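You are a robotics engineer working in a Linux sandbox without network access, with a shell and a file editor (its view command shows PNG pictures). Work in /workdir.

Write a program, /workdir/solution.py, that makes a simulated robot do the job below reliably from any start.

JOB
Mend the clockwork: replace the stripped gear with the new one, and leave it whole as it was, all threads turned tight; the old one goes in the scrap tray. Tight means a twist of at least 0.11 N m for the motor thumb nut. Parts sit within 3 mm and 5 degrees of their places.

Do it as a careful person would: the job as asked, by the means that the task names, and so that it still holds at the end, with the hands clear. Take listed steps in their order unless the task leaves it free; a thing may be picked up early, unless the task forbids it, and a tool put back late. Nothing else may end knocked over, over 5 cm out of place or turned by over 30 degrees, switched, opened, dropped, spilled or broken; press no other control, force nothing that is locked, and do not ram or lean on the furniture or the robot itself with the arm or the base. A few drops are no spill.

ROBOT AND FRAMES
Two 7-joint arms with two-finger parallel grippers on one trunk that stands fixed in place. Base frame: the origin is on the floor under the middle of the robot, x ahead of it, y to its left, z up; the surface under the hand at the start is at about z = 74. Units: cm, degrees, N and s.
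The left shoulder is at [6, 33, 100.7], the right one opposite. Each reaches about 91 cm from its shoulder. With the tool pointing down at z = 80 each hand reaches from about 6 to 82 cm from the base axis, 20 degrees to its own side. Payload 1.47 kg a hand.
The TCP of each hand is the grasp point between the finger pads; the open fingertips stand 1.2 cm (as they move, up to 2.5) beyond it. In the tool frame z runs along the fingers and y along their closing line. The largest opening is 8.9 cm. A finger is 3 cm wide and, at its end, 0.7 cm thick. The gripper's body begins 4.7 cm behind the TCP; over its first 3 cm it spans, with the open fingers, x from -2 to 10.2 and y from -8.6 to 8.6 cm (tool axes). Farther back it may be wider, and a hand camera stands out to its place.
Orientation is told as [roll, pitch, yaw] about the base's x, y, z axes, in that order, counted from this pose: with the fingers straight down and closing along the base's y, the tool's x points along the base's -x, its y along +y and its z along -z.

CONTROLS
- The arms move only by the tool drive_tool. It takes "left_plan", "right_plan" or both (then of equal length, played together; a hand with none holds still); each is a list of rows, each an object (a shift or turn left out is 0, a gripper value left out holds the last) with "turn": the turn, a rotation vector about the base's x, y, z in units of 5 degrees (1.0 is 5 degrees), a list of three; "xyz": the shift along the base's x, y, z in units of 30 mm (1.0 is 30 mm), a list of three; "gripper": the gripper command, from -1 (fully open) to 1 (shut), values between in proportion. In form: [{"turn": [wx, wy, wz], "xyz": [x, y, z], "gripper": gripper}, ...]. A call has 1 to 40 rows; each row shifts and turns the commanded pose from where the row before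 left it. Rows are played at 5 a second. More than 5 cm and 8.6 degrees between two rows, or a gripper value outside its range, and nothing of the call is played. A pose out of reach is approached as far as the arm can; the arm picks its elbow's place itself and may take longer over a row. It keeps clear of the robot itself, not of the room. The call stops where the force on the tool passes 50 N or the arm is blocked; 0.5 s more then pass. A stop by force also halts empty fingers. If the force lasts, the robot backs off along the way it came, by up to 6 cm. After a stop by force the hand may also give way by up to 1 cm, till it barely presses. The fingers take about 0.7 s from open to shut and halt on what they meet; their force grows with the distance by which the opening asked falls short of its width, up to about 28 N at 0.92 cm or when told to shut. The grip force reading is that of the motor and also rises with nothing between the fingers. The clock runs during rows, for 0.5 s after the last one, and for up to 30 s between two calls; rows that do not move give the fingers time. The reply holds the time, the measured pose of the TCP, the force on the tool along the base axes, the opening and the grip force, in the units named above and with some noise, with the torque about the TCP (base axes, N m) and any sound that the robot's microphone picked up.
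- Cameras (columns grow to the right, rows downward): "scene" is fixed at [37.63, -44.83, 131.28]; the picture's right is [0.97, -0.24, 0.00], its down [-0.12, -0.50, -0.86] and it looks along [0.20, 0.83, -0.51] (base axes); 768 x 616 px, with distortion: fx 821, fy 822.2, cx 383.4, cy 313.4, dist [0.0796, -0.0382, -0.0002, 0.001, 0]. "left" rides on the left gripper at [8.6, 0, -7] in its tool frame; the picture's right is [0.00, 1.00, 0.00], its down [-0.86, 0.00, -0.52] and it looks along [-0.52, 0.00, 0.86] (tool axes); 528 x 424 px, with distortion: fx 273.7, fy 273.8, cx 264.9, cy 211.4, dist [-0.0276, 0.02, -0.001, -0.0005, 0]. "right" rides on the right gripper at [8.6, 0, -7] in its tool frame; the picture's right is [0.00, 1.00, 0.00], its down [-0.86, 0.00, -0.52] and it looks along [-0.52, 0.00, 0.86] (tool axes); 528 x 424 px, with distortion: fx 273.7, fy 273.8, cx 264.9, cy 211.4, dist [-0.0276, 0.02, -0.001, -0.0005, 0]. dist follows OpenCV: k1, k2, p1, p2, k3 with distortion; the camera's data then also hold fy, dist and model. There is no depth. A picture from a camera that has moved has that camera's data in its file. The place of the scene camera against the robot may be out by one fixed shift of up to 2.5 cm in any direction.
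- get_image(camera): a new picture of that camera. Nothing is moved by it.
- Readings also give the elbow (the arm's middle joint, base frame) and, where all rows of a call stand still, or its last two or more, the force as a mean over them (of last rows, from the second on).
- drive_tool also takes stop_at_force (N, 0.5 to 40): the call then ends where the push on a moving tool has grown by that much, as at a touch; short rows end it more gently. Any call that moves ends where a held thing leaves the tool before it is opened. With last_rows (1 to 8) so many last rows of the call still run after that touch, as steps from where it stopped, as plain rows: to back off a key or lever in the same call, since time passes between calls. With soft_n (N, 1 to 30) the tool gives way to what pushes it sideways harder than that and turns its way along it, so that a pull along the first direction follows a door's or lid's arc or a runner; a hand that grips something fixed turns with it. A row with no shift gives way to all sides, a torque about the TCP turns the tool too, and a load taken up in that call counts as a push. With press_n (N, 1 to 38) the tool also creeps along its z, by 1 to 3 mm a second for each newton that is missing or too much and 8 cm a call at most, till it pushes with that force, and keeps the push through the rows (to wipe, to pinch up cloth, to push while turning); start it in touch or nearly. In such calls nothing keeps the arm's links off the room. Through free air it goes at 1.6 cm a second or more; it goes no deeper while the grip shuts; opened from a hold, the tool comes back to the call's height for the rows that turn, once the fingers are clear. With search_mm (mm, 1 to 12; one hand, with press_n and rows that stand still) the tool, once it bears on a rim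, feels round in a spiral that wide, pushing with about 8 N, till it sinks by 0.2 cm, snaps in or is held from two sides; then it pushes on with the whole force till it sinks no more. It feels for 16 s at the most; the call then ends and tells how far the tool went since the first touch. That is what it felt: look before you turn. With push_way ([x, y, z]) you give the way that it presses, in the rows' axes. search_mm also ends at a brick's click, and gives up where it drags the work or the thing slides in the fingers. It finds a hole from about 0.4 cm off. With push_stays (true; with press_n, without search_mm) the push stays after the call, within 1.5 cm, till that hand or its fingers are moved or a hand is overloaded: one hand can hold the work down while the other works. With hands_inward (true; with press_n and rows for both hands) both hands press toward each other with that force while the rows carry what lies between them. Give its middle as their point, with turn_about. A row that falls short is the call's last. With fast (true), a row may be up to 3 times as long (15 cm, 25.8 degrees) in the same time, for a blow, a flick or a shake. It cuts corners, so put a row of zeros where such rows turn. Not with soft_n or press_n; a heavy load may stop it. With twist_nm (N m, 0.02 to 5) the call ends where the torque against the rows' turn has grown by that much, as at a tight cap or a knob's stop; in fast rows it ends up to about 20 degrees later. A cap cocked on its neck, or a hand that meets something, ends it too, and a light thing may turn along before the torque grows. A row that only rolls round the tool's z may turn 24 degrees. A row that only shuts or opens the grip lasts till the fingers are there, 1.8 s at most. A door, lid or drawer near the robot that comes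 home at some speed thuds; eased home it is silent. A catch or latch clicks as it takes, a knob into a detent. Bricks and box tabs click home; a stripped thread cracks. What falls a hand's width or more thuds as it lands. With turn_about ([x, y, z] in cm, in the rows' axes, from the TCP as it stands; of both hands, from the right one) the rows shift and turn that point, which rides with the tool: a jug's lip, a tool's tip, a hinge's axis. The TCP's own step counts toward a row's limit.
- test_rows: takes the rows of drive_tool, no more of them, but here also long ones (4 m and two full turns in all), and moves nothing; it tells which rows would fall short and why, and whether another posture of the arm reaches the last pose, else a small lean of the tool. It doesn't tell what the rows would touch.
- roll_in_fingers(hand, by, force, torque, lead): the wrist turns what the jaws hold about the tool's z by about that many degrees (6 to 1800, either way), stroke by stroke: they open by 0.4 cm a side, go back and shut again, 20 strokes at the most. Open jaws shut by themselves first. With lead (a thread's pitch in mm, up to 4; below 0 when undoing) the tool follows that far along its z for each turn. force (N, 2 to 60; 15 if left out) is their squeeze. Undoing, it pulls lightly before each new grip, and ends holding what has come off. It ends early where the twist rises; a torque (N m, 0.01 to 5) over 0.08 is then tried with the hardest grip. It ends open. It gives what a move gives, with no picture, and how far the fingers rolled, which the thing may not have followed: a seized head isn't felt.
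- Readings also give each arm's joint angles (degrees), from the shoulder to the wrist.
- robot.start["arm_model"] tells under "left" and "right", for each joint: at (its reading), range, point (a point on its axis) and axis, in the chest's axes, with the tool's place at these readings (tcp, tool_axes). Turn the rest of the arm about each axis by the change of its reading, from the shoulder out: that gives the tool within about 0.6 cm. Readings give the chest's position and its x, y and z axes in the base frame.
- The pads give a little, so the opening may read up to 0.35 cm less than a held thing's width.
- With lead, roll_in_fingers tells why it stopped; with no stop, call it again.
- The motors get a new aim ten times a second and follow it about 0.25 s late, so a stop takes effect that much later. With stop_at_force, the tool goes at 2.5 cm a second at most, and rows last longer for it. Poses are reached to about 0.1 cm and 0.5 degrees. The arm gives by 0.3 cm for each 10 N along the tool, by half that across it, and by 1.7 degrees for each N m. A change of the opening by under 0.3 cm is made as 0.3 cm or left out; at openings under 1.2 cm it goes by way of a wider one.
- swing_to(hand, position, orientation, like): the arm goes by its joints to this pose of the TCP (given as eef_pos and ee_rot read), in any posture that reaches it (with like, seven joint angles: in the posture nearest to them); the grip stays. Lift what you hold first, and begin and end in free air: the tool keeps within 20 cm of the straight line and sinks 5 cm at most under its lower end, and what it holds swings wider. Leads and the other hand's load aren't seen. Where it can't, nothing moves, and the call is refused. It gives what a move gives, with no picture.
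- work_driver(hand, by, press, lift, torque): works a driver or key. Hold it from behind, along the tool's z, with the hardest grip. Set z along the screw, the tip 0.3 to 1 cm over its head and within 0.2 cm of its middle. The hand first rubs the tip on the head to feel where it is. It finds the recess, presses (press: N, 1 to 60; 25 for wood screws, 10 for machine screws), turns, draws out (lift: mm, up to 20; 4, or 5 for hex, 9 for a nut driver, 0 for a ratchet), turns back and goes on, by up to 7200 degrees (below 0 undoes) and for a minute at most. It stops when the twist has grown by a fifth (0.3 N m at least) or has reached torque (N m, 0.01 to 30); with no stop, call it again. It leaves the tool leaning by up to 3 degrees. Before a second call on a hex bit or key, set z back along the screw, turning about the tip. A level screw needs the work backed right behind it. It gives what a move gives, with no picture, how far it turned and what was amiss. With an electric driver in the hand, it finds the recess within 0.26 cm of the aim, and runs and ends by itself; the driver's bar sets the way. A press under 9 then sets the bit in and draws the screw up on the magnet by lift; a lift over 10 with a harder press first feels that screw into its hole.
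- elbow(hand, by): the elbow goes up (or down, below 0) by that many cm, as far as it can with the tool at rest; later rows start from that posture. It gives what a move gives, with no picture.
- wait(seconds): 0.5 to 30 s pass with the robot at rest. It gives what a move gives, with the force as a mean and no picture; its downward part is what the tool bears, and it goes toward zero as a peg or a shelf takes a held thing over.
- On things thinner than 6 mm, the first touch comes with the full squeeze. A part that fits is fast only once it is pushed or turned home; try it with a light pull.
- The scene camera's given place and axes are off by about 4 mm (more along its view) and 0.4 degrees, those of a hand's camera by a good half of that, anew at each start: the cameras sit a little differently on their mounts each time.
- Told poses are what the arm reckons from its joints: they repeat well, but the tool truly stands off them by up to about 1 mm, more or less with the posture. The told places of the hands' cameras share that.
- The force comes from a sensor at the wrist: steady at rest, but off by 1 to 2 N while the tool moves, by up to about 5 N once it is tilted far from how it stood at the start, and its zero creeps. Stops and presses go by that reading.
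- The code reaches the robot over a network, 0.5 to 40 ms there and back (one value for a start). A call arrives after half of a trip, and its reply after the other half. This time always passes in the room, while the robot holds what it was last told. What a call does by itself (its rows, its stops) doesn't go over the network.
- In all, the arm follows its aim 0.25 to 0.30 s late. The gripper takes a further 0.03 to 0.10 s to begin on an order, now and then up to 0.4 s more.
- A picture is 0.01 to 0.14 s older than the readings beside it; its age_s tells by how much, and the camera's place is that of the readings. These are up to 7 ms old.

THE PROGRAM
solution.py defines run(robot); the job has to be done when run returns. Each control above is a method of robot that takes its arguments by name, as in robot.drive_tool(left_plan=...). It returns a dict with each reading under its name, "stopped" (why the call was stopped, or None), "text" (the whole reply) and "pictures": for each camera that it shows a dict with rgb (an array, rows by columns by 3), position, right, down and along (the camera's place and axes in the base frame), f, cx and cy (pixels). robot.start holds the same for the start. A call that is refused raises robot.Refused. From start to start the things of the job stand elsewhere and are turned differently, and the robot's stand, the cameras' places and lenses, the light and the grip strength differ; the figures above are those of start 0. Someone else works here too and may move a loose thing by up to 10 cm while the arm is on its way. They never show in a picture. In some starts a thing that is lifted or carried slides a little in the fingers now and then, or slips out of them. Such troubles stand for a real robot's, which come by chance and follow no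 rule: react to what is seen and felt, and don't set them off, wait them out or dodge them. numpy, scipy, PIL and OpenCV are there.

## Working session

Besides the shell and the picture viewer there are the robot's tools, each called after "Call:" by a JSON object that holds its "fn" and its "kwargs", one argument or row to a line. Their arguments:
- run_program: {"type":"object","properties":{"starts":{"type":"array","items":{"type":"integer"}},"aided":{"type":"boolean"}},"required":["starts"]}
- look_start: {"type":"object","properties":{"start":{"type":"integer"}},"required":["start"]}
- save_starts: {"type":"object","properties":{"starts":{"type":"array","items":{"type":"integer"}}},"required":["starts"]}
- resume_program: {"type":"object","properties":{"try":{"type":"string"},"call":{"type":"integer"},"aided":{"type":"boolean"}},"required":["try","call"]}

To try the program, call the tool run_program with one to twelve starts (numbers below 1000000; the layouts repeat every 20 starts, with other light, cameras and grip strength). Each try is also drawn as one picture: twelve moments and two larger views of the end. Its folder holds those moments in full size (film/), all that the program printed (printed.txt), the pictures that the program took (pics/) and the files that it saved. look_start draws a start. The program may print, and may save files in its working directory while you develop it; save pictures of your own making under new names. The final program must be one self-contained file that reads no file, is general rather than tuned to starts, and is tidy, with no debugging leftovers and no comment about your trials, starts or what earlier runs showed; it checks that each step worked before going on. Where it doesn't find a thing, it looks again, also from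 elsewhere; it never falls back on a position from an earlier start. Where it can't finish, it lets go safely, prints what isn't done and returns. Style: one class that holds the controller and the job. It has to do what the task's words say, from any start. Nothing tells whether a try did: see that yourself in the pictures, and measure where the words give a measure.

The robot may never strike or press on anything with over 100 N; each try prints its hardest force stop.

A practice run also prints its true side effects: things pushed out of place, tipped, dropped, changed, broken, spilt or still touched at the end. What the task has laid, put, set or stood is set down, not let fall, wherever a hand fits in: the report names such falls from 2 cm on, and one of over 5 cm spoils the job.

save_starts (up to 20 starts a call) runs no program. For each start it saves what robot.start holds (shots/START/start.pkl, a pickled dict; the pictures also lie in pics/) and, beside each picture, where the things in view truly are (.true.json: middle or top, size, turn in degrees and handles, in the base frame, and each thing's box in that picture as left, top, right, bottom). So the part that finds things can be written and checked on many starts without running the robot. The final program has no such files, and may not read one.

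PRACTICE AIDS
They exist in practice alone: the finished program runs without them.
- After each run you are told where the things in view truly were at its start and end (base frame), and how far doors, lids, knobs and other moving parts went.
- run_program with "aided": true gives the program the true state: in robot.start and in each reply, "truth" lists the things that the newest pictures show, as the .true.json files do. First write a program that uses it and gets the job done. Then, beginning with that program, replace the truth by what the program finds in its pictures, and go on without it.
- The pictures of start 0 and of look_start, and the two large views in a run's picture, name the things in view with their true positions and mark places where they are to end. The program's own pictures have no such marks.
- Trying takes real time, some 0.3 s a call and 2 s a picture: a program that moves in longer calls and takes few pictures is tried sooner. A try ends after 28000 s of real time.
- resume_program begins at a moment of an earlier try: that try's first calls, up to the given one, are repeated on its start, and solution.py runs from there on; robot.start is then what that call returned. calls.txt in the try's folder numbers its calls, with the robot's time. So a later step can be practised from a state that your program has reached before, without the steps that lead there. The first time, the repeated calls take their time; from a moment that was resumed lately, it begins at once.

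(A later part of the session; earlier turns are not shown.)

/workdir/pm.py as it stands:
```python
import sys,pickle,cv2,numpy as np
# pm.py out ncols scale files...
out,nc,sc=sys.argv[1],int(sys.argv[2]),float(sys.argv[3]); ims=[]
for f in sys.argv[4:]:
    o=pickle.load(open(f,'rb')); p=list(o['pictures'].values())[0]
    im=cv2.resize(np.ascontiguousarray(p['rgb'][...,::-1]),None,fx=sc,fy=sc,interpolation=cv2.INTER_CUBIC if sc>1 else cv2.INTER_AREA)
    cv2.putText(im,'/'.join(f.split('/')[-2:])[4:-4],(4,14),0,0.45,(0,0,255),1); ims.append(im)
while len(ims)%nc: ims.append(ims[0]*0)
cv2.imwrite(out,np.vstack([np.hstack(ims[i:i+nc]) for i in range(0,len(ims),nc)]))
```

Call:
{"fn": "run_program", "kwargs": {
  "starts": [20,21,22,24,25,26,27,28,29,31,32,33],
  "aided": true
}}

```text
start 20: the program ran to its end; ended at 561 s after 329 calls; force stops 0; side effects: none; picture: runs/012_start20/film.png
truly, at the start (base frame, cm): red spring barrel middle [69.1, 14.2, 77.5], turned -90.0 degrees; steel double gear middle [65.3, 14.2, 78.5], turned -90.0 degrees; new gear middle [60.7, 35.4, 75.1], turned -82.0 degrees; green governor middle [65.3, 8.3, 79.0], turned -90.0 degrees; yellow motor cover middle [65.3, 11.6, 79.6], turned -90.0 degrees; motor winder middle [69.1, 14.2, 80.5], turned -90.0 degrees; motor thumb nut middle [65.3, 17.8, 80.8], turned -90.0 degrees; motor thumb nut middle [65.3, 5.4, 80.8], turned -90.0 degrees; stripped gear middle [65.3, 11.2, 78.8], turned -90.0 degrees; scrap tray top [51.8, 27.0, 74.4], turned -90.0 degrees; red buffer beam middle [47.8, -14.0, 74.5], turned -90.0 degrees; green boiler middle [55.8, -17.7, 76.3], turned -90.0 degrees; red buffer beam middle [47.8, -20.5, 74.5], turned -90.0 degrees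; boiler collar middle [63.3, -14.5, 74.4], turned -90.0 degrees; steel whistle middle [47.8, -27.5, 75.2], turned -90.0 degrees; boiler collar middle [63.3, -20.7, 74.4], turned -90.0 degrees
truly, at the end (base frame, cm): red spring barrel middle [69.1, 14.2, 77.5], turned -91.0 degrees; steel double gear middle [65.3, 14.2, 78.5], turned -91.0 degrees; new gear middle [65.2, 11.3, 78.8], turned -82.0 degrees; green governor middle [65.2, 8.4, 79.0], turned -91.0 degrees; yellow motor cover middle [65.2, 11.6, 79.6], turned -91.0 degrees; motor winder middle [69.1, 14.2, 80.5], turned -91.0 degrees; motor thumb nut middle [65.3, 17.9, 80.8], turned 113.0 degrees; motor thumb nut middle [65.2, 5.5, 80.8], turned 124.0 degrees; stripped gear middle [52.0, 27.2, 75.5], turned -90.0 degrees; scrap tray top [51.8, 27.0, 74.4], turned -90.0 degrees; motor base middle [65.2, 11.7, 77.7], turned -91.0 degrees; clockwork leaflet middle [86.2, 19.4, 87.3], turned -92.0 degrees; scrap tray middle [51.8, 27.0, 75.1], turned -90.0 degrees; steel whistle middle [47.8, -27.5, 75.2], turned -90.0 degrees; white lantern middle [47.8, -32.5, 75.1], turned -90.0 degrees; red buffer beam middle [47.8, -20.5, 74.5], turned -90.0 degrees
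done

start 21: the program ran to its end; ended at 549 s after 319 calls; force stops 0; side effects: none; picture: runs/012_start21/film.png
truly, at the start (base frame, cm): red spring barrel middle [59.1, 14.2, 77.5], turned -90.0 degrees; steel double gear middle [55.3, 14.2, 78.5], turned -90.0 degrees; new gear middle [61.5, 32.0, 75.1], turned -127.0 degrees; green governor middle [55.3, 8.3, 79.0], turned -90.0 degrees; yellow motor cover middle [55.3, 11.6, 79.6], turned -90.0 degrees; motor winder middle [59.1, 14.2, 80.5], turned -90.0 degrees; motor thumb nut middle [55.3, 17.8, 80.8], turned -90.0 degrees; motor thumb nut middle [55.3, 5.4, 80.8], turned -90.0 degrees; stripped gear middle [55.3, 11.2, 78.8], turned -90.0 degrees; scrap tray top [47.0, 32.4, 74.4], turned 106.0 degrees; scrap tray middle [47.0, 32.4, 75.1], turned 106.0 degrees; motor base middle [55.3, 11.6, 77.7], turned -90.0 degrees; boiler collar middle [53.3, -14.5, 74.4], turned -90.0 degrees; green boiler middle [45.8, -17.7, 76.3], turned -90.0 degrees; red wheelset middle [62.3, -15.9, 76.6], turned -90.0 degrees; red buffer beam middle [37.8, -14.0, 74.5], turned -90.0 degrees
truly, at the end (base frame, cm): red spring barrel middle [59.1, 14.1, 77.5], turned -90.0 degrees; steel double gear middle [55.3, 14.1, 78.5], turned -90.0 degrees; new gear middle [55.3, 11.1, 78.8], turned -126.0 degrees; yellow motor cover middle [55.4, 11.5, 79.6], turned -90.0 degrees; motor winder middle [59.1, 14.1, 80.5], turned -90.0 degrees; motor thumb nut middle [55.3, 17.7, 80.8], turned 135.0 degrees; motor thumb nut middle [55.3, 5.3, 80.8], turned 124.0 degrees; stripped gear middle [47.0, 32.8, 75.5], turned -87.0 degrees; motor base middle [55.3, 11.5, 77.7], turned -90.0 degrees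; scrap tray middle [47.0, 32.4, 75.1], turned 106.0 degrees; clockwork leaflet middle [78.1, 4.8, 87.3], turned -93.0 degrees; steel whistle middle [37.8, -27.5, 75.2], turned -90.0 degrees; white lantern middle [37.8, -32.5, 75.1], turned -90.0 degrees; red buffer beam middle [37.8, -20.5, 74.5], turned -90.0 degrees; white lantern middle [44.8, -32.5, 75.1], turned -90.0 degrees; brass steam dome middle [45.8, -28.5, 75.0], turned -90.0 degrees
done

start 22: the program ran to its end; ended at 472 s after 292 calls; force stops 0; side effects: none; picture: runs/012_start22/film.png
truly, at the start (base frame, cm): red spring barrel middle [49.1, 19.2, 77.5], turned -90.0 degrees; steel double gear middle [45.3, 19.2, 78.5], turned -90.0 degrees; new gear middle [40.4, 39.2, 75.1], turned 39.0 degrees; yellow motor cover middle [45.3, 16.6, 79.6], turned -90.0 degrees; motor winder middle [49.1, 19.2, 80.5], turned -90.0 degrees; motor thumb nut middle [45.3, 22.8, 80.8], turned -90.0 degrees; motor thumb nut middle [45.3, 10.4, 80.8], turned -90.0 degrees; stripped gear middle [45.3, 16.2, 78.8], turned -90.0 degrees; scrap tray top [31.8, 32.0, 74.4], turned -90.0 degrees; red wheelset middle [52.3, -10.9, 76.6], turned -90.0 degrees; boiler collar middle [43.3, -9.5, 74.4], turned -90.0 degrees; red wheelset middle [52.3, -16.5, 76.6], turned -90.0 degrees; green boiler middle [35.8, -12.7, 76.3], turned -90.0 degrees; scrap tray middle [31.8, 32.0, 75.1], turned -90.0 degrees; motor base middle [45.3, 16.6, 77.7], turned -90.0 degrees; boiler collar middle [43.3, -15.7, 74.4], turned -90.0 degrees
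truly, at the end (base frame, cm): red spring barrel middle [49.1, 19.2, 77.5], turned -90.0 degrees; steel double gear middle [45.3, 19.2, 78.5], turned -90.0 degrees; new gear middle [45.4, 16.2, 78.8], turned 39.0 degrees; green governor middle [45.3, 13.3, 79.0], turned -90.0 degrees; yellow motor cover middle [45.3, 16.7, 79.6], turned -90.0 degrees; motor winder middle [49.1, 19.2, 80.5], turned -90.0 degrees; motor thumb nut middle [33.1, 22.9, 74.6], turned 124.0 degrees; motor thumb nut middle [45.3, 10.4, 80.8], turned -16.0 degrees; stripped gear middle [32.0, 32.3, 75.5], turned -90.0 degrees; scrap tray top [31.8, 32.0, 74.4], turned -90.0 degrees; motor base middle [45.3, 16.6, 77.7], turned -90.0 degrees; boiler collar middle [43.3, -9.5, 74.4], turned -90.0 degrees; clockwork leaflet middle [68.9, 19.5, 87.3], turned -88.0 degrees; scrap tray middle [31.8, 32.0, 75.1], turned -90.0 degrees; white lantern middle [34.8, -27.5, 75.1], turned -90.0 degrees; white lantern middle [27.8, -27.5, 75.1], turned -90.0 degrees
the arm was stopped in row 10 (left hand): the arm was blocked (forearm on something outside); the commanded pose is now the measured one
the arm was stopped in row 2 (left hand): the arm was blocked; the commanded pose is now the measured one
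the arm was stopped in row 2 (left hand): the arm was blocked; the commanded pose is now the measured one
the arm was stopped in row 2 (left hand): the arm was blocked; the commanded pose is now the measured one
the arm was stopped in row 3 (left hand): the arm was blocked; the commanded pose is now the measured one
not done: the arm was stopped in row 3 (left hand): the arm was blocked; the commanded pose is now the measured one

start 24: the program ran to its end; ended at 462 s after 280 calls; force stops 0; side effects: none; picture: runs/012_start24/film.png
truly, at the start (base frame, cm): red spring barrel middle [59.1, 24.2, 77.5], turned -90.0 degrees; steel double gear middle [55.3, 24.2, 78.5], turned -90.0 degrees; new gear middle [50.8, 43.1, 75.1], turned 119.0 degrees; green governor middle [55.3, 18.3, 79.0], turned -90.0 degrees; yellow motor cover middle [55.3, 21.6, 79.6], turned -90.0 degrees; motor winder middle [59.1, 24.2, 80.5], turned -90.0 degrees; motor thumb nut middle [55.3, 27.8, 80.8], turned -90.0 degrees; motor thumb nut middle [55.3, 15.4, 80.8], turned -90.0 degrees; stripped gear middle [55.3, 21.2, 78.8], turned -90.0 degrees; scrap tray top [41.8, 37.0, 74.4], turned -90.0 degrees; green boiler middle [45.8, -7.7, 76.3], turned -90.0 degrees; boiler collar middle [53.3, -4.5, 74.4], turned -90.0 degrees; red buffer beam middle [37.8, -4.0, 74.5], turned -90.0 degrees; scrap tray middle [41.8, 37.0, 75.1], turned -90.0 degrees; boiler collar middle [53.3, -10.7, 74.4], turned -90.0 degrees; red wheelset middle [62.3, -5.9, 76.6], turned -90.0 degrees
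truly, at the end (base frame, cm): red spring barrel middle [59.2, 24.2, 77.5], turned -90.0 degrees; steel double gear middle [55.4, 24.2, 78.5], turned -90.0 degrees; new gear middle [55.4, 21.2, 78.8], turned 116.0 degrees; green governor middle [46.8, 15.8, 75.5], turned -66.0 degrees; yellow motor cover middle [38.0, 23.2, 74.5], turned -91.0 degrees; motor winder middle [59.2, 24.2, 80.5], turned -90.0 degrees; motor thumb nut middle [43.0, 27.9, 74.6], turned 109.0 degrees; motor thumb nut middle [43.0, 9.0, 74.6], turned 128.0 degrees; stripped gear middle [42.0, 37.3, 75.5], turned -95.0 degrees; scrap tray top [41.8, 37.0, 74.4], turned -90.0 degrees; scrap tray middle [41.8, 37.0, 75.1], turned -90.0 degrees; motor base middle [55.4, 21.6, 77.7], turned -90.0 degrees; engine frame middle [40.3, -36.5, 78.5], turned -90.0 degrees; white lantern middle [37.8, -22.5, 75.1], turned -90.0 degrees; steel whistle middle [37.8, -17.5, 75.2], turned -90.0 degrees; white lantern middle [44.8, -22.5, 75.1], turned -90.0 degrees
the governor slipped out of the fingers
the governor was not found
the governor was not found
the governor was not found
the governor was not found
not done: the governor was not found

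start 25: the program ran to its end; ended at 555 s after 329 calls; force stops 0; side effects: none; picture: runs/012_start25/film.png
truly, at the start (base frame, cm): red spring barrel middle [59.1, 14.2, 77.5], turned -90.0 degrees; steel double gear middle [55.3, 14.2, 78.5], turned -90.0 degrees; new gear middle [36.8, 25.2, 75.1], turned -147.0 degrees; yellow motor cover middle [55.3, 11.6, 79.6], turned -90.0 degrees; motor winder middle [59.1, 14.2, 80.5], turned -90.0 degrees; motor thumb nut middle [55.3, 17.8, 80.8], turned -90.0 degrees; motor thumb nut middle [55.3, 5.4, 80.8], turned -90.0 degrees; stripped gear middle [55.3, 11.2, 78.8], turned -90.0 degrees; scrap tray top [62.5, 30.8, 74.4], turned -150.0 degrees; motor base middle [55.3, 11.6, 77.7], turned -90.0 degrees; scrap tray middle [62.5, 30.8, 75.1], turned -150.0 degrees; green boiler middle [45.8, -17.7, 76.3], turned -90.0 degrees; boiler collar middle [53.3, -14.5, 74.4], turned -90.0 degrees; red buffer beam middle [37.8, -14.0, 74.5], turned -90.0 degrees; red wheelset middle [62.3, -15.9, 76.6], turned -90.0 degrees; boiler collar middle [53.3, -20.7, 74.4], turned -90.0 degrees
truly, at the end (base frame, cm): red spring barrel middle [59.1, 14.2, 77.5], turned -90.0 degrees; steel double gear middle [55.3, 14.2, 78.5], turned -90.0 degrees; new gear middle [55.4, 11.2, 78.8], turned -147.0 degrees; yellow motor cover middle [55.4, 11.6, 79.6], turned -90.0 degrees; motor winder middle [59.2, 14.2, 80.5], turned -90.0 degrees; motor thumb nut middle [55.3, 17.8, 80.8], turned 113.0 degrees; motor thumb nut middle [55.4, 5.4, 80.8], turned 125.0 degrees; stripped gear middle [62.8, 31.0, 75.5], turned -90.0 degrees; scrap tray top [62.5, 30.8, 74.4], turned -150.0 degrees; motor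 base middle [55.4, 11.6, 77.7], turned -90.0 degrees; scrap tray middle [62.5, 30.8, 75.1], turned -150.0 degrees; steel whistle middle [37.8, -27.5, 75.2], turned -90.0 degrees; white lantern middle [37.8, -32.5, 75.1], turned -90.0 degrees; red buffer beam middle [37.8, -20.5, 74.5], turned -90.0 degrees; clockwork leaflet middle [84.3, 8.7, 87.3], turned -80.0 degrees; white lantern middle [44.8, -32.5, 75.1], turned -90.0 degrees
done

start 26: the program ran to its end; ended at 554 s after 321 calls; force stops 0; side effects: none; picture: runs/012_start26/film.png
truly, at the start (base frame, cm): red spring barrel middle [59.1, 14.2, 77.5], turned -90.0 degrees; steel double gear middle [55.3, 14.2, 78.5], turned -90.0 degrees; new gear middle [57.7, 30.4, 75.1], turned 137.0 degrees; yellow motor cover middle [55.3, 11.6, 79.6], turned -90.0 degrees; motor winder middle [59.1, 14.2, 80.5], turned -90.0 degrees; motor thumb nut middle [55.3, 17.8, 80.8], turned -90.0 degrees; motor thumb nut middle [55.3, 5.4, 80.8], turned -90.0 degrees; stripped gear middle [55.3, 11.2, 78.8], turned -90.0 degrees; scrap tray top [45.5, 27.4, 74.4], turned 28.0 degrees; scrap tray middle [45.5, 27.4, 75.1], turned 28.0 degrees; green boiler middle [45.8, -17.7, 76.3], turned -90.0 degrees; boiler collar middle [53.3, -14.5, 74.4], turned -90.0 degrees; red buffer beam middle [37.8, -14.0, 74.5], turned -90.0 degrees; red wheelset middle [62.3, -15.9, 76.6], turned -90.0 degrees; boiler collar middle [53.3, -20.7, 74.4], turned -90.0 degrees; red buffer beam middle [37.8, -20.5, 74.5], turned -90.0 degrees
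truly, at the end (base frame, cm): red spring barrel middle [59.0, 14.3, 77.5], turned -90.0 degrees; steel double gear middle [55.2, 14.3, 78.5], turned -90.0 degrees; new gear middle [55.1, 11.3, 78.8], turned 137.0 degrees; yellow motor cover middle [55.1, 11.8, 79.6], turned -90.0 degrees; motor winder middle [59.0, 14.3, 80.5], turned -90.0 degrees; motor thumb nut middle [55.2, 17.9, 80.8], turned 104.0 degrees; motor thumb nut middle [55.1, 5.5, 80.8], turned 125.0 degrees; stripped gear middle [45.5, 27.7, 75.5], turned -90.0 degrees; scrap tray top [45.5, 27.4, 74.4], turned 28.0 degrees; motor base middle [55.1, 11.7, 77.7], turned -90.0 degrees; scrap tray middle [45.5, 27.4, 75.1], turned 28.0 degrees; clockwork leaflet middle [80.1, 15.1, 87.3], turned -93.0 degrees; steel whistle middle [37.8, -27.5, 75.2], turned -90.0 degrees; white lantern middle [37.8, -32.5, 75.1], turned -90.0 degrees; red buffer beam middle [37.8, -20.5, 74.5], turned -90.0 degrees; white lantern middle [44.8, -32.5, 75.1], turned -90.0 degrees
done

start 27: the program ran to its end; ended at 385 s after 229 calls; force stops 1, the hardest at 50 N; side effects: none; picture: runs/012_start27/film.png
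truly, at the start (base frame, cm): red spring barrel middle [59.1, 14.2, 77.5], turned -90.0 degrees; steel double gear middle [55.3, 14.2, 78.5], turned -90.0 degrees; new gear middle [51.0, 35.8, 75.1], turned 123.0 degrees; yellow motor cover middle [55.3, 11.6, 79.6], turned -90.0 degrees; motor winder middle [59.1, 14.2, 80.5], turned -90.0 degrees; motor thumb nut middle [55.3, 17.8, 80.8], turned -90.0 degrees; motor thumb nut middle [55.3, 5.4, 80.8], turned -90.0 degrees; stripped gear middle [55.3, 11.2, 78.8], turned -90.0 degrees; scrap tray top [41.8, 27.0, 74.4], turned -90.0 degrees; motor base middle [55.3, 11.6, 77.7], turned -90.0 degrees; green boiler middle [45.8, -17.7, 76.3], turned -90.0 degrees; boiler collar middle [53.3, -14.5, 74.4], turned -90.0 degrees; scrap tray middle [41.8, 27.0, 75.1], turned -90.0 degrees; red buffer beam middle [37.8, -14.0, 74.5], turned -90.0 degrees; red wheelset middle [62.3, -15.9, 76.6], turned -90.0 degrees; boiler collar middle [53.3, -20.7, 74.4], turned -90.0 degrees
truly, at the end (base frame, cm): red spring barrel middle [59.1, 14.2, 77.5], turned -90.0 degrees; steel double gear middle [55.3, 14.2, 78.5], turned -90.0 degrees; new gear middle [51.0, 35.8, 75.1], turned 123.0 degrees; green governor middle [55.4, 8.3, 79.0], turned -91.0 degrees; yellow motor cover middle [43.0, 13.1, 74.5], turned -90.0 degrees; motor winder middle [59.1, 14.3, 80.5], turned -90.0 degrees; motor thumb nut middle [50.1, 24.0, 74.6], turned 127.0 degrees; motor thumb nut middle [43.1, -1.0, 74.6], turned 138.0 degrees; stripped gear middle [55.3, 11.2, 78.8], turned -90.0 degrees; scrap tray top [41.8, 27.0, 74.4], turned -90.0 degrees; scrap tray middle [41.8, 27.0, 75.1], turned -90.0 degrees; motor base middle [55.3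, 11.6, 77.7], turned -90.0 degrees; steel whistle middle [37.8, -27.5, 75.2], turned -90.0 degrees; white lantern middle [37.8, -32.5, 75.1], turned -90.0 degrees; red buffer beam middle [37.8, -20.5, 74.5], turned -90.0 degrees; white lantern middle [44.8, -32.5, 75.1], turned -90.0 degrees
the governor slipped out of the fingers
the governor was not found
the governor was not found
the governor was not found
the governor was not found
not done: the governor was not found

start 28: the program ran to its end; ended at 369 s after 212 calls; force stops 0; side effects: none; picture: runs/012_start28/film.png
truly, at the start (base frame, cm): red spring barrel middle [69.1, 14.2, 77.5], turned -90.0 degrees; steel double gear middle [65.3, 14.2, 78.5], turned -90.0 degrees; new gear middle [61.8, 32.8, 75.1], turned -79.0 degrees; yellow motor cover middle [65.3, 11.6, 79.6], turned -90.0 degrees; motor winder middle [69.1, 14.2, 80.5], turned -90.0 degrees; motor thumb nut middle [65.3, 17.8, 80.8], turned -90.0 degrees; motor thumb nut middle [65.3, 5.4, 80.8], turned -90.0 degrees; stripped gear middle [65.3, 11.2, 78.8], turned -90.0 degrees; scrap tray top [51.8, 27.0, 74.4], turned -90.0 degrees; red buffer beam middle [47.8, -14.0, 74.5], turned -90.0 degrees; scrap tray middle [51.8, 27.0, 75.1], turned -90.0 degrees; red buffer beam middle [47.8, -20.5, 74.5], turned -90.0 degrees; green boiler middle [55.8, -17.7, 76.3], turned -90.0 degrees; steel whistle middle [47.8, -27.5, 75.2], turned -90.0 degrees; boiler collar middle [63.3, -14.5, 74.4], turned -90.0 degrees; white lantern middle [47.8, -32.5, 75.1], turned -90.0 degrees
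truly, at the end (base frame, cm): red spring barrel middle [69.1, 14.3, 77.5], turned -90.0 degrees; steel double gear middle [65.3, 14.3, 78.5], turned -90.0 degrees; new gear middle [61.8, 32.8, 75.1], turned -79.0 degrees; yellow motor cover middle [65.2, 11.7, 79.6], turned -90.0 degrees; motor winder middle [69.0, 14.3, 80.5], turned -90.0 degrees; motor thumb nut middle [53.0, 18.9, 74.6], turned 123.0 degrees; motor thumb nut middle [52.9, -1.0, 74.6], turned 132.0 degrees; stripped gear middle [65.3, 11.3, 78.8], turned -90.0 degrees; scrap tray top [51.8, 27.0, 74.4], turned -90.0 degrees; scrap tray middle [51.8, 27.0, 75.1], turned -90.0 degrees; motor base middle [65.2, 11.7, 77.7], turned -90.0 degrees; steel whistle middle [47.8, -27.5, 75.2], turned -90.0 degrees; white lantern middle [47.8, -32.5, 75.1], turned -90.0 degrees; red buffer beam middle [47.8, -20.5, 74.5], turned -90.0 degrees; red buffer beam middle [47.8, -14.0, 74.5], turned -90.0 degrees; white lantern middle [54.8, -32.5, 75.1], turned -90.0 degrees
the cover slipped out of the fingers
the cover was not found
the cover was not found
the cover was not found
the cover was not found
not done: the cover was not found

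start 29: the program ran to its end; ended at 561 s after 334 calls; force stops 0; side effects: none; picture: runs/012_start29/film.png
truly, at the start (base frame, cm): red spring barrel middle [49.1, 14.2, 77.5], turned -90.0 degrees; steel double gear middle [45.3, 14.2, 78.5], turned -90.0 degrees; new gear middle [50.8, 24.4, 75.1], turned 167.0 degrees; green governor middle [45.3, 8.3, 79.0], turned -90.0 degrees; yellow motor cover middle [45.3, 11.6, 79.6], turned -90.0 degrees; motor winder middle [49.1, 14.2, 80.5], turned -90.0 degrees; motor thumb nut middle [45.3, 17.8, 80.8], turned -90.0 degrees; motor thumb nut middle [45.3, 5.4, 80.8], turned -90.0 degrees; stripped gear middle [45.3, 11.2, 78.8], turned -90.0 degrees; scrap tray top [39.8, 35.1, 74.4], turned 48.0 degrees; scrap tray middle [39.8, 35.1, 75.1], turned 48.0 degrees; motor base middle [45.3, 11.6, 77.7], turned -90.0 degrees; clockwork leaflet middle [70.3, -1.5, 87.3], turned -90.0 degrees; red wheelset middle [52.3, -15.9, 76.6], turned -90.0 degrees; boiler collar middle [43.3, -14.5, 74.4], turned -90.0 degrees; green boiler middle [35.8, -17.7, 76.3], turned -90.0 degrees
truly, at the end (base frame, cm): red spring barrel middle [49.1, 14.2, 77.5], turned -91.0 degrees; steel double gear middle [45.3, 14.3, 78.5], turned -91.0 degrees; yellow motor cover middle [45.2, 11.7, 79.6], turned -90.0 degrees; motor winder middle [49.1, 14.2, 80.5], turned -90.0 degrees; motor thumb nut middle [45.3, 17.9, 80.8], turned 122.0 degrees; motor thumb nut middle [45.2, 5.5, 80.8], turned 126.0 degrees; stripped gear middle [39.9, 35.2, 75.5], turned -87.0 degrees; scrap tray top [39.8, 35.1, 74.4], turned 48.0 degrees; motor base middle [45.2, 11.7, 77.7], turned -90.0 degrees; scrap tray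 middle [39.8, 35.1, 75.1], turned 48.0 degrees; steel whistle middle [27.8, -27.5, 75.2], turned -90.0 degrees; brass steam dome middle [35.8, -28.5, 75.0], turned -90.0 degrees; white lantern middle [34.8, -32.5, 75.1], turned -90.0 degrees; white lantern middle [27.8, -32.5, 75.1], turned -90.0 degrees; green boiler middle [35.8, -17.7, 76.3], turned -90.0 degrees; black chimney middle [43.3, -27.5, 75.6], turned -90.0 degrees
the cover slipped out of the fingers
done

start 31: the program ran to its end; ended at 608 s after 366 calls; force stops 0; side effects: none; picture: runs/012_start31/film.png
truly, at the start (base frame, cm): red spring barrel middle [59.1, 19.2, 77.5], turned -90.0 degrees; steel double gear middle [55.3, 19.2, 78.5], turned -90.0 degrees; new gear middle [60.3, 34.4, 75.1], turned 115.0 degrees; yellow motor cover middle [55.3, 16.6, 79.6], turned -90.0 degrees; motor winder middle [59.1, 19.2, 80.5], turned -90.0 degrees; motor thumb nut middle [55.3, 22.8, 80.8], turned -90.0 degrees; motor thumb nut middle [55.3, 10.4, 80.8], turned -90.0 degrees; stripped gear middle [55.3, 16.2, 78.8], turned -90.0 degrees; scrap tray top [41.8, 32.0, 74.4], turned -90.0 degrees; green boiler middle [45.8, -12.7, 76.3], turned -90.0 degrees; boiler collar middle [53.3, -9.5, 74.4], turned -90.0 degrees; red buffer beam middle [37.8, -9.0, 74.5], turned -90.0 degrees; motor base middle [55.3, 16.6, 77.7], turned -90.0 degrees; red wheelset middle [62.3, -10.9, 76.6], turned -90.0 degrees; boiler collar middle [53.3, -15.7, 74.4], turned -90.0 degrees; red buffer beam middle [37.8, -15.5, 74.5], turned -90.0 degrees
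truly, at the end (base frame, cm): red spring barrel middle [59.1, 19.2, 77.5], turned -90.0 degrees; steel double gear middle [55.3, 19.2, 78.5], turned -90.0 degrees; new gear middle [55.3, 16.2, 78.8], turned 112.0 degrees; yellow motor cover middle [55.3, 16.6, 79.6], turned -90.0 degrees; motor winder middle [59.1, 19.2, 80.5], turned -90.0 degrees; motor thumb nut middle [55.3, 22.8, 80.8], turned 112.0 degrees; motor thumb nut middle [55.3, 10.4, 80.8], turned 121.0 degrees; stripped gear middle [41.9, 32.2, 75.5], turned -86.0 degrees; scrap tray top [41.8, 32.0, 74.4], turned -90.0 degrees; motor base middle [55.3, 16.6, 77.7], turned -90.0 degrees; scrap tray middle [41.8, 32.0, 75.1], turned -90.0 degrees; white lantern middle [37.8, -27.5, 75.1], turned -90.0 degrees; clockwork leaflet middle [81.4, 10.1, 87.3], turned -93.0 degrees; steel whistle middle [37.8, -22.5, 75.2], turned -90.0 degrees; engine frame middle [40.3, -41.5, 78.5], turned -90.0 degrees; white lantern middle [44.8, -27.5, 75.1], turned -90.0 degrees
the new gear has shifted in the fingers
done

start 32: the program ran to its end; ended at 549 s after 328 calls; force stops 0; side effects: none; picture: runs/012_start32/film.png
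truly, at the start (base frame, cm): red spring barrel middle [49.1, 14.2, 77.5], turned -90.0 degrees; steel double gear middle [45.3, 14.2, 78.5], turned -90.0 degrees; new gear middle [49.7, 28.2, 75.1], turned 141.0 degrees; green governor middle [45.3, 8.3, 79.0], turned -90.0 degrees; yellow motor cover middle [45.3, 11.6, 79.6], turned -90.0 degrees; motor winder middle [49.1, 14.2, 80.5], turned -90.0 degrees; motor thumb nut middle [45.3, 17.8, 80.8], turned -90.0 degrees; motor thumb nut middle [45.3, 5.4, 80.8], turned -90.0 degrees; stripped gear middle [45.3, 11.2, 78.8], turned -90.0 degrees; scrap tray top [36.0, 31.0, 74.4], turned 162.0 degrees; scrap tray middle [36.0, 31.0, 75.1], turned 162.0 degrees; motor base middle [45.3, 11.6, 77.7], turned -90.0 degrees; red wheelset middle [52.3, -15.9, 76.6], turned -90.0 degrees; boiler collar middle [43.3, -14.5, 74.4], turned -90.0 degrees; green boiler middle [35.8, -17.7, 76.3], turned -90.0 degrees; red wheelset middle [52.3, -21.5, 76.6], turned -90.0 degrees
truly, at the end (base frame, cm): red spring barrel middle [49.1, 14.0, 77.5], turned -90.0 degrees; steel double gear middle [45.3, 14.0, 78.5], turned -90.0 degrees; new gear middle [45.2, 11.0, 78.8], turned 141.0 degrees; green governor middle [45.2, 8.1, 79.0], turned -90.0 degrees; yellow motor cover middle [45.2, 11.4, 79.6], turned -90.0 degrees; motor winder middle [49.1, 14.0, 80.5], turned -90.0 degrees; motor thumb nut middle [45.3, 17.6, 80.8], turned 120.0 degrees; motor thumb nut middle [45.2, 5.2, 80.8], turned 129.0 degrees; stripped gear middle [36.2, 31.1, 75.5], turned -93.0 degrees; scrap tray top [36.0, 31.0, 74.4], turned 162.0 degrees; motor base middle [45.3, 11.4, 77.7], turned -90.0 degrees; scrap tray middle [36.0, 31.0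, 75.1], turned 162.0 degrees; steel whistle middle [27.8, -27.5, 75.2], turned -90.0 degrees; brass steam dome middle [35.8, -28.5, 75.0], turned -90.0 degrees; white lantern middle [34.8, -32.5, 75.1], turned -90.0 degrees; white lantern middle [27.8, -32.5, 75.1], turned -90.0 degrees
done

start 33: the program ran to its end; ended at 554 s after 329 calls; force stops 0; side effects: none; picture: runs/012_start33/film.png
truly, at the start (base frame, cm): red spring barrel middle [49.1, 19.2, 77.5], turned -90.0 degrees; steel double gear middle [45.3, 19.2, 78.5], turned -90.0 degrees; new gear middle [30.8, 27.9, 75.1], turned 14.0 degrees; green governor middle [45.3, 13.3, 79.0], turned -90.0 degrees; yellow motor cover middle [45.3, 16.6, 79.6], turned -90.0 degrees; motor winder middle [49.1, 19.2, 80.5], turned -90.0 degrees; motor thumb nut middle [45.3, 22.8, 80.8], turned -90.0 degrees; motor thumb nut middle [45.3, 10.4, 80.8], turned -90.0 degrees; stripped gear middle [45.3, 16.2, 78.8], turned -90.0 degrees; scrap tray top [39.9, 40.1, 74.4], turned -7.0 degrees; scrap tray middle [39.9, 40.1, 75.1], turned -7.0 degrees; red wheelset middle [52.3, -10.9, 76.6], turned -90.0 degrees; boiler collar middle [43.3, -9.5, 74.4], turned -90.0 degrees; motor base middle [45.3, 16.6, 77.7], turned -90.0 degrees; green boiler middle [35.8, -12.7, 76.3], turned -90.0 degrees; red wheelset middle [52.3, -16.5, 76.6], turned -90.0 degrees
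truly, at the end (base frame, cm): red spring barrel middle [49.1, 19.2, 77.5], turned -90.0 degrees; steel double gear middle [45.3, 19.2, 78.5], turned -90.0 degrees; new gear middle [45.3, 16.2, 78.8], turned 14.0 degrees; green governor middle [45.3, 13.3, 79.0], turned -90.0 degrees; yellow motor cover middle [45.3, 16.6, 79.6], turned -90.0 degrees; motor winder middle [49.1, 19.2, 80.5], turned -90.0 degrees; motor thumb nut middle [45.3, 22.8, 80.8], turned 116.0 degrees; motor thumb nut middle [45.3, 10.4, 80.8], turned 126.0 degrees; stripped gear middle [40.2, 40.2, 75.5], turned -96.0 degrees; scrap tray top [39.9, 40.1, 74.4], turned -7.0 degrees; motor base middle [45.3, 16.6, 77.7], turned -90.0 degrees; clockwork leaflet middle [67.1, 18.2, 87.3], turned -99.0 degrees; scrap tray middle [39.9, 40.1, 75.1], turned -7.0 degrees; white lantern middle [34.8, -27.5, 75.1], turned -90.0 degrees; white lantern middle [27.8, -27.5, 75.1], turned -90.0 degrees; steel whistle middle [27.8, -22.5, 75.2], turned -90.0 degrees
done
```

```bash
cd /workdir; for s in 24 27 28 29; do echo == $s; n=$(grep -n SETBACK runs/012_start$s/log.txt | head -1 | cut -d: -f1); sed -n "$((n-12)),$((n+3))p" runs/012_start$s/log.txt | cut -c1-330; done
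```

```text
== 24
#181 move/lift/let_go 298.9 [55.4, 21.16, 86.52] [0.1, 0.0, -90.0] F [0.4, 0.3, -0.5] T -0.01 g 2.56 0.1 el 29 j7 101  
#182 PIC 18 fit/refit/MAIN
   > spot new gear 0.92 [55.39 21.45  0.  ]
#183 move/travel/find 300.6 [43.97, 14.98, 86.51] [0.2, 0.0, -90.0] F [0.2, 0.3, -0.2] T -0.01 g 3.78 0.1 el 31 j7 116  
#184 PIC 19 find/pick_up/take
   > spot governor 0.96 [44.02 15.11  0.  ]
#185 move/pick_up/take 301.7 [44.13, 15.07, 86.5] [0.1, 0.0, -90.0] F [0.1, 0.1, -0.3] T -0.01 g 3.78 0.1 el 31 j7 115  
#186 move/grasp/pick_up 302.9 [44.05, 15.02, 79.09] [0.1, 0.0, -90.0] F [0.1, 0.5, -0.1] T -0.02 g 3.78 0.0 el 28 j7 114  
#187 move/lower/grasp 305.3 [44.01, 15.08, 77.35] [0.1, 0.0, -90.0] F [-0.2, 0.0, -0.2] T 0.0 g 3.78 0.0 el 28 j7 114  
#188 set_jaws/close_on/grasp 306.2 [44.01, 15.09, 77.35] [0.1, 0.0, -90.0] F [-0.3, 0.0, -0.2] T -0.01 g 2.59 28.1 el 28 j7 114  
#189 move/lift/pick_up 307.6 [44.08, 15.06, 78.88] [0.1, 0.0, -90.0] F [0.0, 0.1, -0.6] T -0.01 g 2.59 28.1 el 28 j7 114  
#190 move/lift/travel 308.8 [44.02, 15.1, 86.49] [0.2, 0.0, -90.0] F [0.0, 0.3, 0.0] T -0.01 g 0.0 22.3 el 31 j7 116 stopped in row 3 (left hand): the held thing left the tool; the commanded pose is now the measured one 
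   > SETBACK the governor slipped out of the fingers
#191 set_jaws/back_off/MAIN 310.4 [44.02, 15.1, 86.48] [0.1, 0.0, -90.0] F [0.0, 0.3, 0.0] T -0.02 g 2.59 0.1 el 31 j7 116  
#192 move/lift/back_off 311.3 [44.02, 15.1, 86.48] [0.1, 0.0, -90.0] F [0.1, 0.3, 0.0] T -0.01 g 2.59 0.1 el 31 j7 116  
#193 move/travel/find 312.5 [44.02, 15.1, 86.48] [0.1, 0.0, -90.0] F [0.0, 0.3, 0.1] T -0.01 g 3.81 0.1 el 31 j7 115  
== 27
   > set down 0.01
#129 set_jaws/let_go/lay_down 226.1 [42.99, 11.99, 76.66] [0.0, -0.3, -89.9] F [0.2, 0.0, 0.1] T 0.01 g 4.95 0.0 el 26 j7 116  
#130 move/lift/let_go 227.3 [42.96, 12.01, 78.72] [0.1, 0.2, -89.9] F [0.2, 0.1, 0.0] T 0.01 g 4.95 0.1 el 27 j7 118  
#131 move/lift/let_go 228.5 [42.94, 11.96, 86.47] [0.1, 0.2, -89.9] F [0.2, 0.1, 0.0] T -0.01 g 4.95 0.1 el 30 j7 120  
#132 move/travel/approach 230.0 [55.32, 8.37, 86.46] [0.1, 0.2, -89.9] F [-0.1, 0.2, 0.2] T 0.01 g 3.75 0.1 el 25 j7 113  
#133 PIC 12 approach/lift_off/take
   > spot governor 0.95 [55.23  8.28  0.  ]
#134 move/grasp/lift_off 231.1 [55.22, 8.43, 83.26] [0.1, 0.2, -89.9] F [0.4, 0.0, 0.2] T 0.01 g 3.75 0.0 el 24 j7 113  
#135 move/lower/grasp 233.5 [55.27, 8.38, 81.57] [0.1, 0.2, -89.9] F [0.1, 0.0, 0.2] T 0.0 g 3.75 0.0 el 23 j7 113  
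#136 set_jaws/close_on/grasp 234.5 [55.27, 8.38, 81.57] [0.1, 0.2, -89.9] F [0.2, -0.1, 0.3] T 0.0 g 2.6 27.8 el 23 j7 113  
#137 move/lift/draw_up 235.4 [55.26, 8.41, 81.86] [0.1, 0.2, -89.9] F [0.2, 0.1, -0.1] T 0.01 g 2.6 27.6 el 23 j7 113  
#138 move/lift/draw_up 236.9 [55.28, 8.29, 82.73] [0.1, 0.1, -90.0] F [-3.0, 0.8, 6.5] T 0.01 g 0.2 24.4 el 24 j7 113 stopped in row 3 (left hand): the force on the tool passed its limit at 50 N (the readings are from after the stop); the commanded pose is now the measured one 
   > SETBACK the governor slipped out of the fingers
#139 set_jaws/back_off/MAIN 238.8 [55.28, 8.31, 82.83] [0.1, 0.2, -89.9] F [0.1, 0.0, 0.2] T 0.0 g 2.6 0.0 el 24 j7 113  
#140 move/lift/back_off 240.4 [55.28, 8.4, 86.11] [0.1, 0.2, -89.9] F [0.1, 0.1, 0.3] T 0.01 g 2.6 0.0 el 24 j7 113  
#141 roll/travel/find 242.3 [55.29, 8.38, 86.0] [-0.1, 0.0, 104.7] F [0.4, 0.2, -0.1] T 0.0 g 2.6 0.1 el 28 j7 -44  
== 28
#114 move/lift/let_go 204.2 [53.01, 19.02, 78.76] [0.0, 0.1, -89.8] F [0.1, 0.0, -0.2] T 0.0 g 3.0 0.0 el 27 j7 104  
#115 move/lift/let_go 205.3 [52.98, 19.02, 86.56] [0.0, 0.1, -89.8] F [-0.4, 0.2, -0.2] T 0.0 g 3.0 0.1 el 29 j7 105  
#116 move/travel/approach 206.9 [65.26, 10.59, 86.52] [-0.1, -0.4, -90.3] F [0.0, 0.0, 0.1] T 0.0 g 5.01 0.1 el 24 j7 107  
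#117 PIC 11 approach/lift_off/take
   > cover fit [ 0.01 -0.01  0.03 -0.11  0.14 -0.13]
#118 move/grasp/lift_off 208.1 [65.16, 10.54, 83.42] [-0.1, -0.4, -90.3] F [0.1, 0.0, -0.3] T 0.0 g 5.01 0.0 el 24 j7 107  
#119 move/lower/grasp 210.2 [65.22, 10.55, 81.65] [-0.1, -0.4, -90.3] F [-0.1, -0.1, 0.0] T 0.01 g 5.01 0.1 el 24 j7 107  
#120 set_jaws/close_on/grasp 211.2 [65.23, 10.56, 81.66] [0.0, -0.4, -90.3] F [0.2, 0.0, -0.2] T 0.02 g 3.81 28.1 el 24 j7 107  
#121 move/lift/draw_up 212.2 [65.23, 10.53, 81.98] [0.0, -0.5, -90.3] F [-0.3, 0.2, -0.8] T 0.0 g 3.81 28.2 el 24 j7 107  
#122 move/lift/draw_up 213.3 [65.22, 10.55, 82.52] [0.0, -0.4, -90.3] F [-0.1, 0.1, -0.5] T 0.0 g 3.81 28.0 el 24 j7 107  
#123 move/lift/draw_up 215.5 [65.21, 10.56, 84.45] [0.0, -0.5, -90.3] F [-0.1, 0.4, -0.9] T 0.0 g 3.81 28.3 el 24 j7 107  
#124 move/lift/lay_down 216.6 [65.23, 10.51, 86.5] [0.0, -0.4, -90.3] F [0.0, 0.2, 0.0] T -0.01 g 0.0 22.7 el 24 j7 107 stopped in row 2 (left hand): the held thing left the tool; the commanded pose is now the measured one 
   > SETBACK the cover slipped out of the fingers
#125 set_jaws/back_off/MAIN 217.8 [65.23, 10.5, 86.5] [0.0, -0.4, -90.3] F [0.0, 0.3, -0.1] T 0.0 g 2.6 0.1 el 24 j7 107  
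#126 move/lift/back_off 218.7 [65.23, 10.5, 86.51] [0.2, 0.0, -90.3] F [-0.1, 0.0, -0.2] T 0.0 g 2.6 0.1 el 24 j7 108  
#127 move/travel/find 219.7 [65.22, 9.28, 86.52] [0.2, 0.0, -90.3] F [-0.1, 0.1, -0.3] T 0.0 g 5.01 0.0 el 24 j7 109  
== 29
#201 move/lift/let_go 326.2 [45.39, 8.24, 86.55] [0.1, 0.0, -90.0] F [-0.3, 0.2, 0.7] T 0.01 g 3.76 0.1 el 29 j7 124  
#202 PIC 22 fit/refit/MAIN
   > spot governor 0.94 [45.37  8.1   0.  ]
#203 move/travel/find 327.9 [33.07, 11.94, 86.48] [0.1, 0.0, -90.0] F [-0.3, 0.1, 0.9] T 0.0 g 4.96 0.2 el 33 j7 124  
#204 PIC 23 find/pick_up/take
   > spot cover 0.94 [33.24 13.15  0.  ]
#205 move/pick_up/take 329.1 [33.07, 11.94, 86.48] [0.1, 0.0, -90.0] F [-0.3, 0.1, 1.1] T 0.0 g 4.96 0.1 el 33 j7 124  
#206 move/grasp/pick_up 330.5 [33.08, 11.98, 78.44] [0.1, 0.0, -90.0] F [-0.4, 0.1, 0.9] T 0.01 g 4.96 0.1 el 30 j7 127  
#207 move/lower/grasp 332.8 [33.06, 11.98, 76.63] [0.1, 0.0, -90.0] F [-0.3, 0.1, 0.8] T 0.01 g 4.96 0.1 el 29 j7 129  
#208 set_jaws/close_on/grasp 334.3 [33.05, 11.98, 76.63] [0.1, 0.0, -90.0] F [-0.7, 0.0, 2.4] T 0.02 g 3.8 27.5 el 29 j7 129  
#209 move/lift/pick_up 335.7 [33.08, 11.98, 78.16] [0.1, 0.0, -90.0] F [-0.3, 0.0, 0.3] T 0.0 g 3.8 27.0 el 30 j7 127  
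#210 move/lift/travel 336.8 [33.0, 12.02, 86.34] [0.0, 0.1, -90.0] F [-0.4, -0.1, 0.5] T 0.01 g 0.0 21.4 el 33 j7 123 stopped in row 4 (left hand): the held thing left the tool; the commanded pose is now the measured one 
   > SETBACK the cover slipped out of the fingers
#211 set_jaws/back_off/MAIN 337.7 [33.01, 12.0, 86.35] [0.0, 0.1, -90.0] F [-0.4, -0.2, 0.6] T 0.0 g 2.6 0.0 el 33 j7 123  
#212 move/lift/back_off 338.7 [33.01, 11.99, 86.44] [0.0, 0.1, -90.0] F [-0.3, 0.0, 0.8] T 0.0 g 2.6 0.1 el 33 j7 123  
#213 move/travel/find 339.6 [32.95, 10.84, 86.51] [0.0, 0.1, -90.0] F [0.0, 0.0, 0.9] T 0.01 g 5.0 0.1 el 33 j7 125  
```

```bash
cd /workdir && s=22; n=$(grep -n SETBACK runs/012_start$s/log.txt | head -1 | cut -d: -f1); sed -n "$((n-8)),$((n+6))p" runs/012_start$s/log.txt | cut -c1-330; echo; s=31; n=$(grep -n SETBACK runs/012_start$s/log.txt | head -1 | cut -d: -f1); sed -n "$((n-18)),$((n+1))p" runs/012_start$s/log.txt | cut -c1-200; cat runs/012_start24/calls.txt | sed -n 1,5p | cut -c1-300
```

```text
#277 roll/tighten/screw_on 454.3 [45.29, 10.44, 82.91] [0.0, -0.2, -117.0] F [0.0, 0.0, 0.1] T 0.14 g 1.85 28.0 el 34 j7 107  
#278 roll/tighten/screw_on 455.1 [45.3, 10.46, 82.91] [0.0, -0.2, -121.0] F [0.4, 0.2, 0.2] T 0.14 g 1.85 28.0 el 34 j7 103  
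#279 roll/tighten/screw_on 455.8 [45.29, 10.45, 82.91] [0.0, -0.2, -124.9] F [-0.1, -0.3, -0.2] T 0.22 g 1.88 27.9 el 34 j7 100  
   > tight 0.22 6
#280 set_jaws/let_go/tighten 457.2 [45.29, 10.44, 82.91] [0.0, -0.2, -125.4] F [0.0, -0.1, -0.2] T 0.0 g 2.97 0.1 el 34 j7 99  
#281 move/lift/let_go 458.4 [45.26, 10.43, 84.9] [0.0, -0.2, -125.4] F [-0.2, -0.2, -0.3] T 0.0 g 2.97 0.1 el 34 j7 96  
#282 move/lift/let_go 459.3 [45.27, 10.38, 86.54] [0.0, -0.2, -125.4] F [-0.1, 0.3, -0.5] T 0.0 g 2.97 0.0 el 33 j7 93  
#283 roll/travel/find 462.1 [45.33, 10.51, 86.58] [-0.2, -0.1, 4.8] F [0.0, -0.1, 0.4] T 0.01 g 2.97 0.0 el 47 j7 -105 stopped in row 10 (left hand): the arm was blocked (forearm on something outside); the commanded pose is now the measured one 
   > SETBACK the arm was stopped in row 10 (left hand): the arm was blocked (forearm on something outside); the commanded pose is now the measured one
#284 move/lift/back_off 463.1 [45.38, 10.54, 86.53] [-0.2, -0.1, 5.0] F [-0.1, -0.1, 0.3] T 0.0 g 2.97 0.0 el 47 j7 -105  
#285 move/travel/find 463.9 [45.0, 10.54, 86.64] [-0.2, -0.1, 4.6] F [-0.1, -0.1, 0.0] T 0.0 g 2.97 0.0 el 47 j7 -105 stopped in row 2 (left hand): the arm was blocked; the commanded pose is now the measured one 
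   > SETBACK the arm was stopped in row 2 (left hand): the arm was blocked; the commanded pose is now the measured one
#286 move/lift/back_off 464.8 [45.01, 10.53, 86.64] [-0.2, -0.1, 4.6] F [-0.1, 0.0, -0.2] T 0.0 g 2.97 0.0 el 47 j7 -105  
#287 move/travel/find 465.7 [44.51, 10.41, 86.75] [-0.2, -0.1, 4.2] F [0.0, -0.2, -0.1] T 0.0 g 2.97 0.1 el 47 j7 -105 stopped in row 2 (left hand): the arm was blocked; the commanded pose is now the measured one 
   > SETBACK the arm was stopped in row 2 (left hand): the arm was blocked; the commanded pose is now the measured one

#181 move/lower/grasp 311.1 [60.28, 34.48, 77.69] [0.0, 0.0, -90.0] F [-0.3, 0.8, 0.0] T 0.0 g 2.59 0.1 el 33 j7 88  
#182 set_jaws/close_on/grasp 312.0 [60.29, 34.48, 77.69] [0.1, 0.0, -90.0] F [0.0, 0.8, 0.1] T 0.0 g 1.19 28.2 el 33 j7 88  
#183 move/lift/pick_up 313.4 [60.26, 34.49, 79.17] [0.0, 0.0, -90.0] F [-0.2, 0.2, -0.8] T -0.01 g 1.19 27.8 el 33 j7 88  
#184 move/lift/travel 314.5 [60.28, 34.45, 86.55] [0.0, 0.0, -90.0] F [-0.3, 0.8, -1.1] T 0.0 g 1.19 27.7 el 33 j7 88  
#185 move/travel/approach 316.3 [55.3, 16.13, 86.55] [0.0, 0.0, -90.0] F [-0.3, 0.7, -1.1] T 0.0 g 1.19 28.0 el 29 j7 110  
#186 PIC 20 approach/offer/fit
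#187 move/offer/fit 317.4 [55.26, 16.24, 84.79] [0.0, 0.1, -90.0] F [-0.3, 0.7, -0.8] T 0.0 g 1.19 28.0 el 29 j7 110  
#188 PIC 21 offer/fit/refit
   > in hand [-0.    0.19  0.  ]
#189 move/lift/lay_down 318.4 [55.26, 16.19, 86.51] [0.0, 0.1, -90.0] F [-0.6, 0.6, -1.1] T -0.01 g 1.19 27.9 el 29 j7 110  
#190 move/lay_down/offer 320.2 [36.96, 16.05, 86.46] [0.0, 0.1, -90.0] F [-0.3, 0.5, -1.2] T -0.01 g 1.19 27.3 el 33 j7 116  
#191 move/set_down/lay_down 321.4 [36.97, 15.96, 80.09] [0.0, 0.1, -90.0] F [-0.4, 0.7, -1.3] T 0.0 g 1.19 27.7 el 31 j7 118  
#192 move/lower/set_down 324.6 [37.04, 15.99, 77.86] [0.0, 0.1, -90.0] F [-0.4, 0.8, 0.0] T 0.0 g 1.19 28.0 el 30 j7 119 stopped in row 14 (left hand): the force on the tool changed by as much as was 
#193 move/lower/set_down 325.6 [37.04, 15.99, 77.86] [0.0, 0.1, -90.0] F [-0.4, 0.7, 0.2] T 0.0 g 1.19 28.1 el 30 j7 119 stopped in row 2 (left hand): the force on the tool changed by as much as was a
   > set down 0.16
#194 set_jaws/let_go/lay_down 326.6 [37.04, 15.99, 77.86] [0.0, 0.1, -90.0] F [-0.3, 0.3, -0.1] T 0.01 g 2.55 0.2 el 30 j7 119  
#195 move/lift/let_go 327.7 [37.06, 15.98, 79.85] [0.1, 0.0, -90.0] F [-0.2, 0.7, -0.7] T -0.02 g 2.55 0.0 el 31 j7 118  
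#196 move/lift/let_go 328.9 [36.98, 16.01, 86.48] [0.0, 0.0, -90.0] F [-0.3, 0.9, -0.5] T 0.0 g 2.55 0.0 el 33 j7 116  
   > SETBACK the new gear has shifted in the fingers
#197 set_jaws/back_off/MAIN 329.6 [36.99, 16.0, 86.47] [0.0, 0.1, -90.0] F [-0.4, 1.0, -0.4] T -0.01 g 2.55 0.0 el 33 j7 116  
1 2.4 s drive_tool
2 4.6 s swing_to
3 5.6 s drive_tool
4 5.6 s get_image
5 7.8 s drive_tool
```

```bash
cd /workdir && ls runs/012_start24/*.pkl | sed -n 19,26p; python3 pm.py v/a.png 3 1 runs/012_start24/0{20,21,22,23}*.pkl runs/012_start28/012*.pkl runs/012_start29/024*.pkl; grep -n 'spot' runs/012_start24/log.txt | sed -n 10,30p
```

```text
runs/012_start24/019_find-pick_up-take.pkl
runs/012_start24/020_find-pick_up-take.pkl
runs/012_start24/021_find-pick_up-take.pkl
runs/012_start24/022_find-pick_up-take.pkl
runs/012_start24/023_find-pick_up-take.pkl
runs/012_start24/024_find-pick_up-take.pkl
runs/012_start24/025_find-pick_up-take.pkl
runs/012_start24/026_find-pick_up-take.pkl
205:   > spot governor 0.96 [44.02 15.11  0.  ]
217:   > spot governor 0.28 [47.02 16.1   0.  ]
220:   > spot governor -0.0 [55.4  21.65  0.  ]
223:   > spot governor 0.29 [47.2  15.95  0.  ]
227:   > spot governor 0.34 [47.1  16.05  0.  ]
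232:   > spot governor -0.03 [65.3  19.55  0.  ]
235:   > spot governor -0.0 [55.4  21.65  0.  ]
238:   > spot governor -0.03 [65.2  20.75  0.  ]
241:   > spot governor 0.3 [47.1  15.95  0.  ]
244:   > spot governor 0.32 [47.1  16.15  0.  ]
249:   > spot governor -0.01 [42.62 14.2   0.  ]
252:   > spot governor -0.0 [55.4  21.65  0.  ]
255:   > spot governor 0.26 [47.2  15.85  0.  ]
259:   > spot governor 0.34 [47.1  16.05  0.  ]
264:   > spot governor -0.03 [65.2  19.55  0.  ]
267:   > spot governor -0.0 [55.4  21.65  0.  ]
270:   > spot governor -0.03 [65.2  20.85  0.  ]
273:   > spot governor 0.32 [47.1  15.95  0.  ]
276:   > spot governor 0.3 [47.   16.15  0.  ]
281:   > spot governor -0.0 [42.62 14.5   0.  ]
284:   > spot governor 0.0 [55.4  21.65  0.  ]
```

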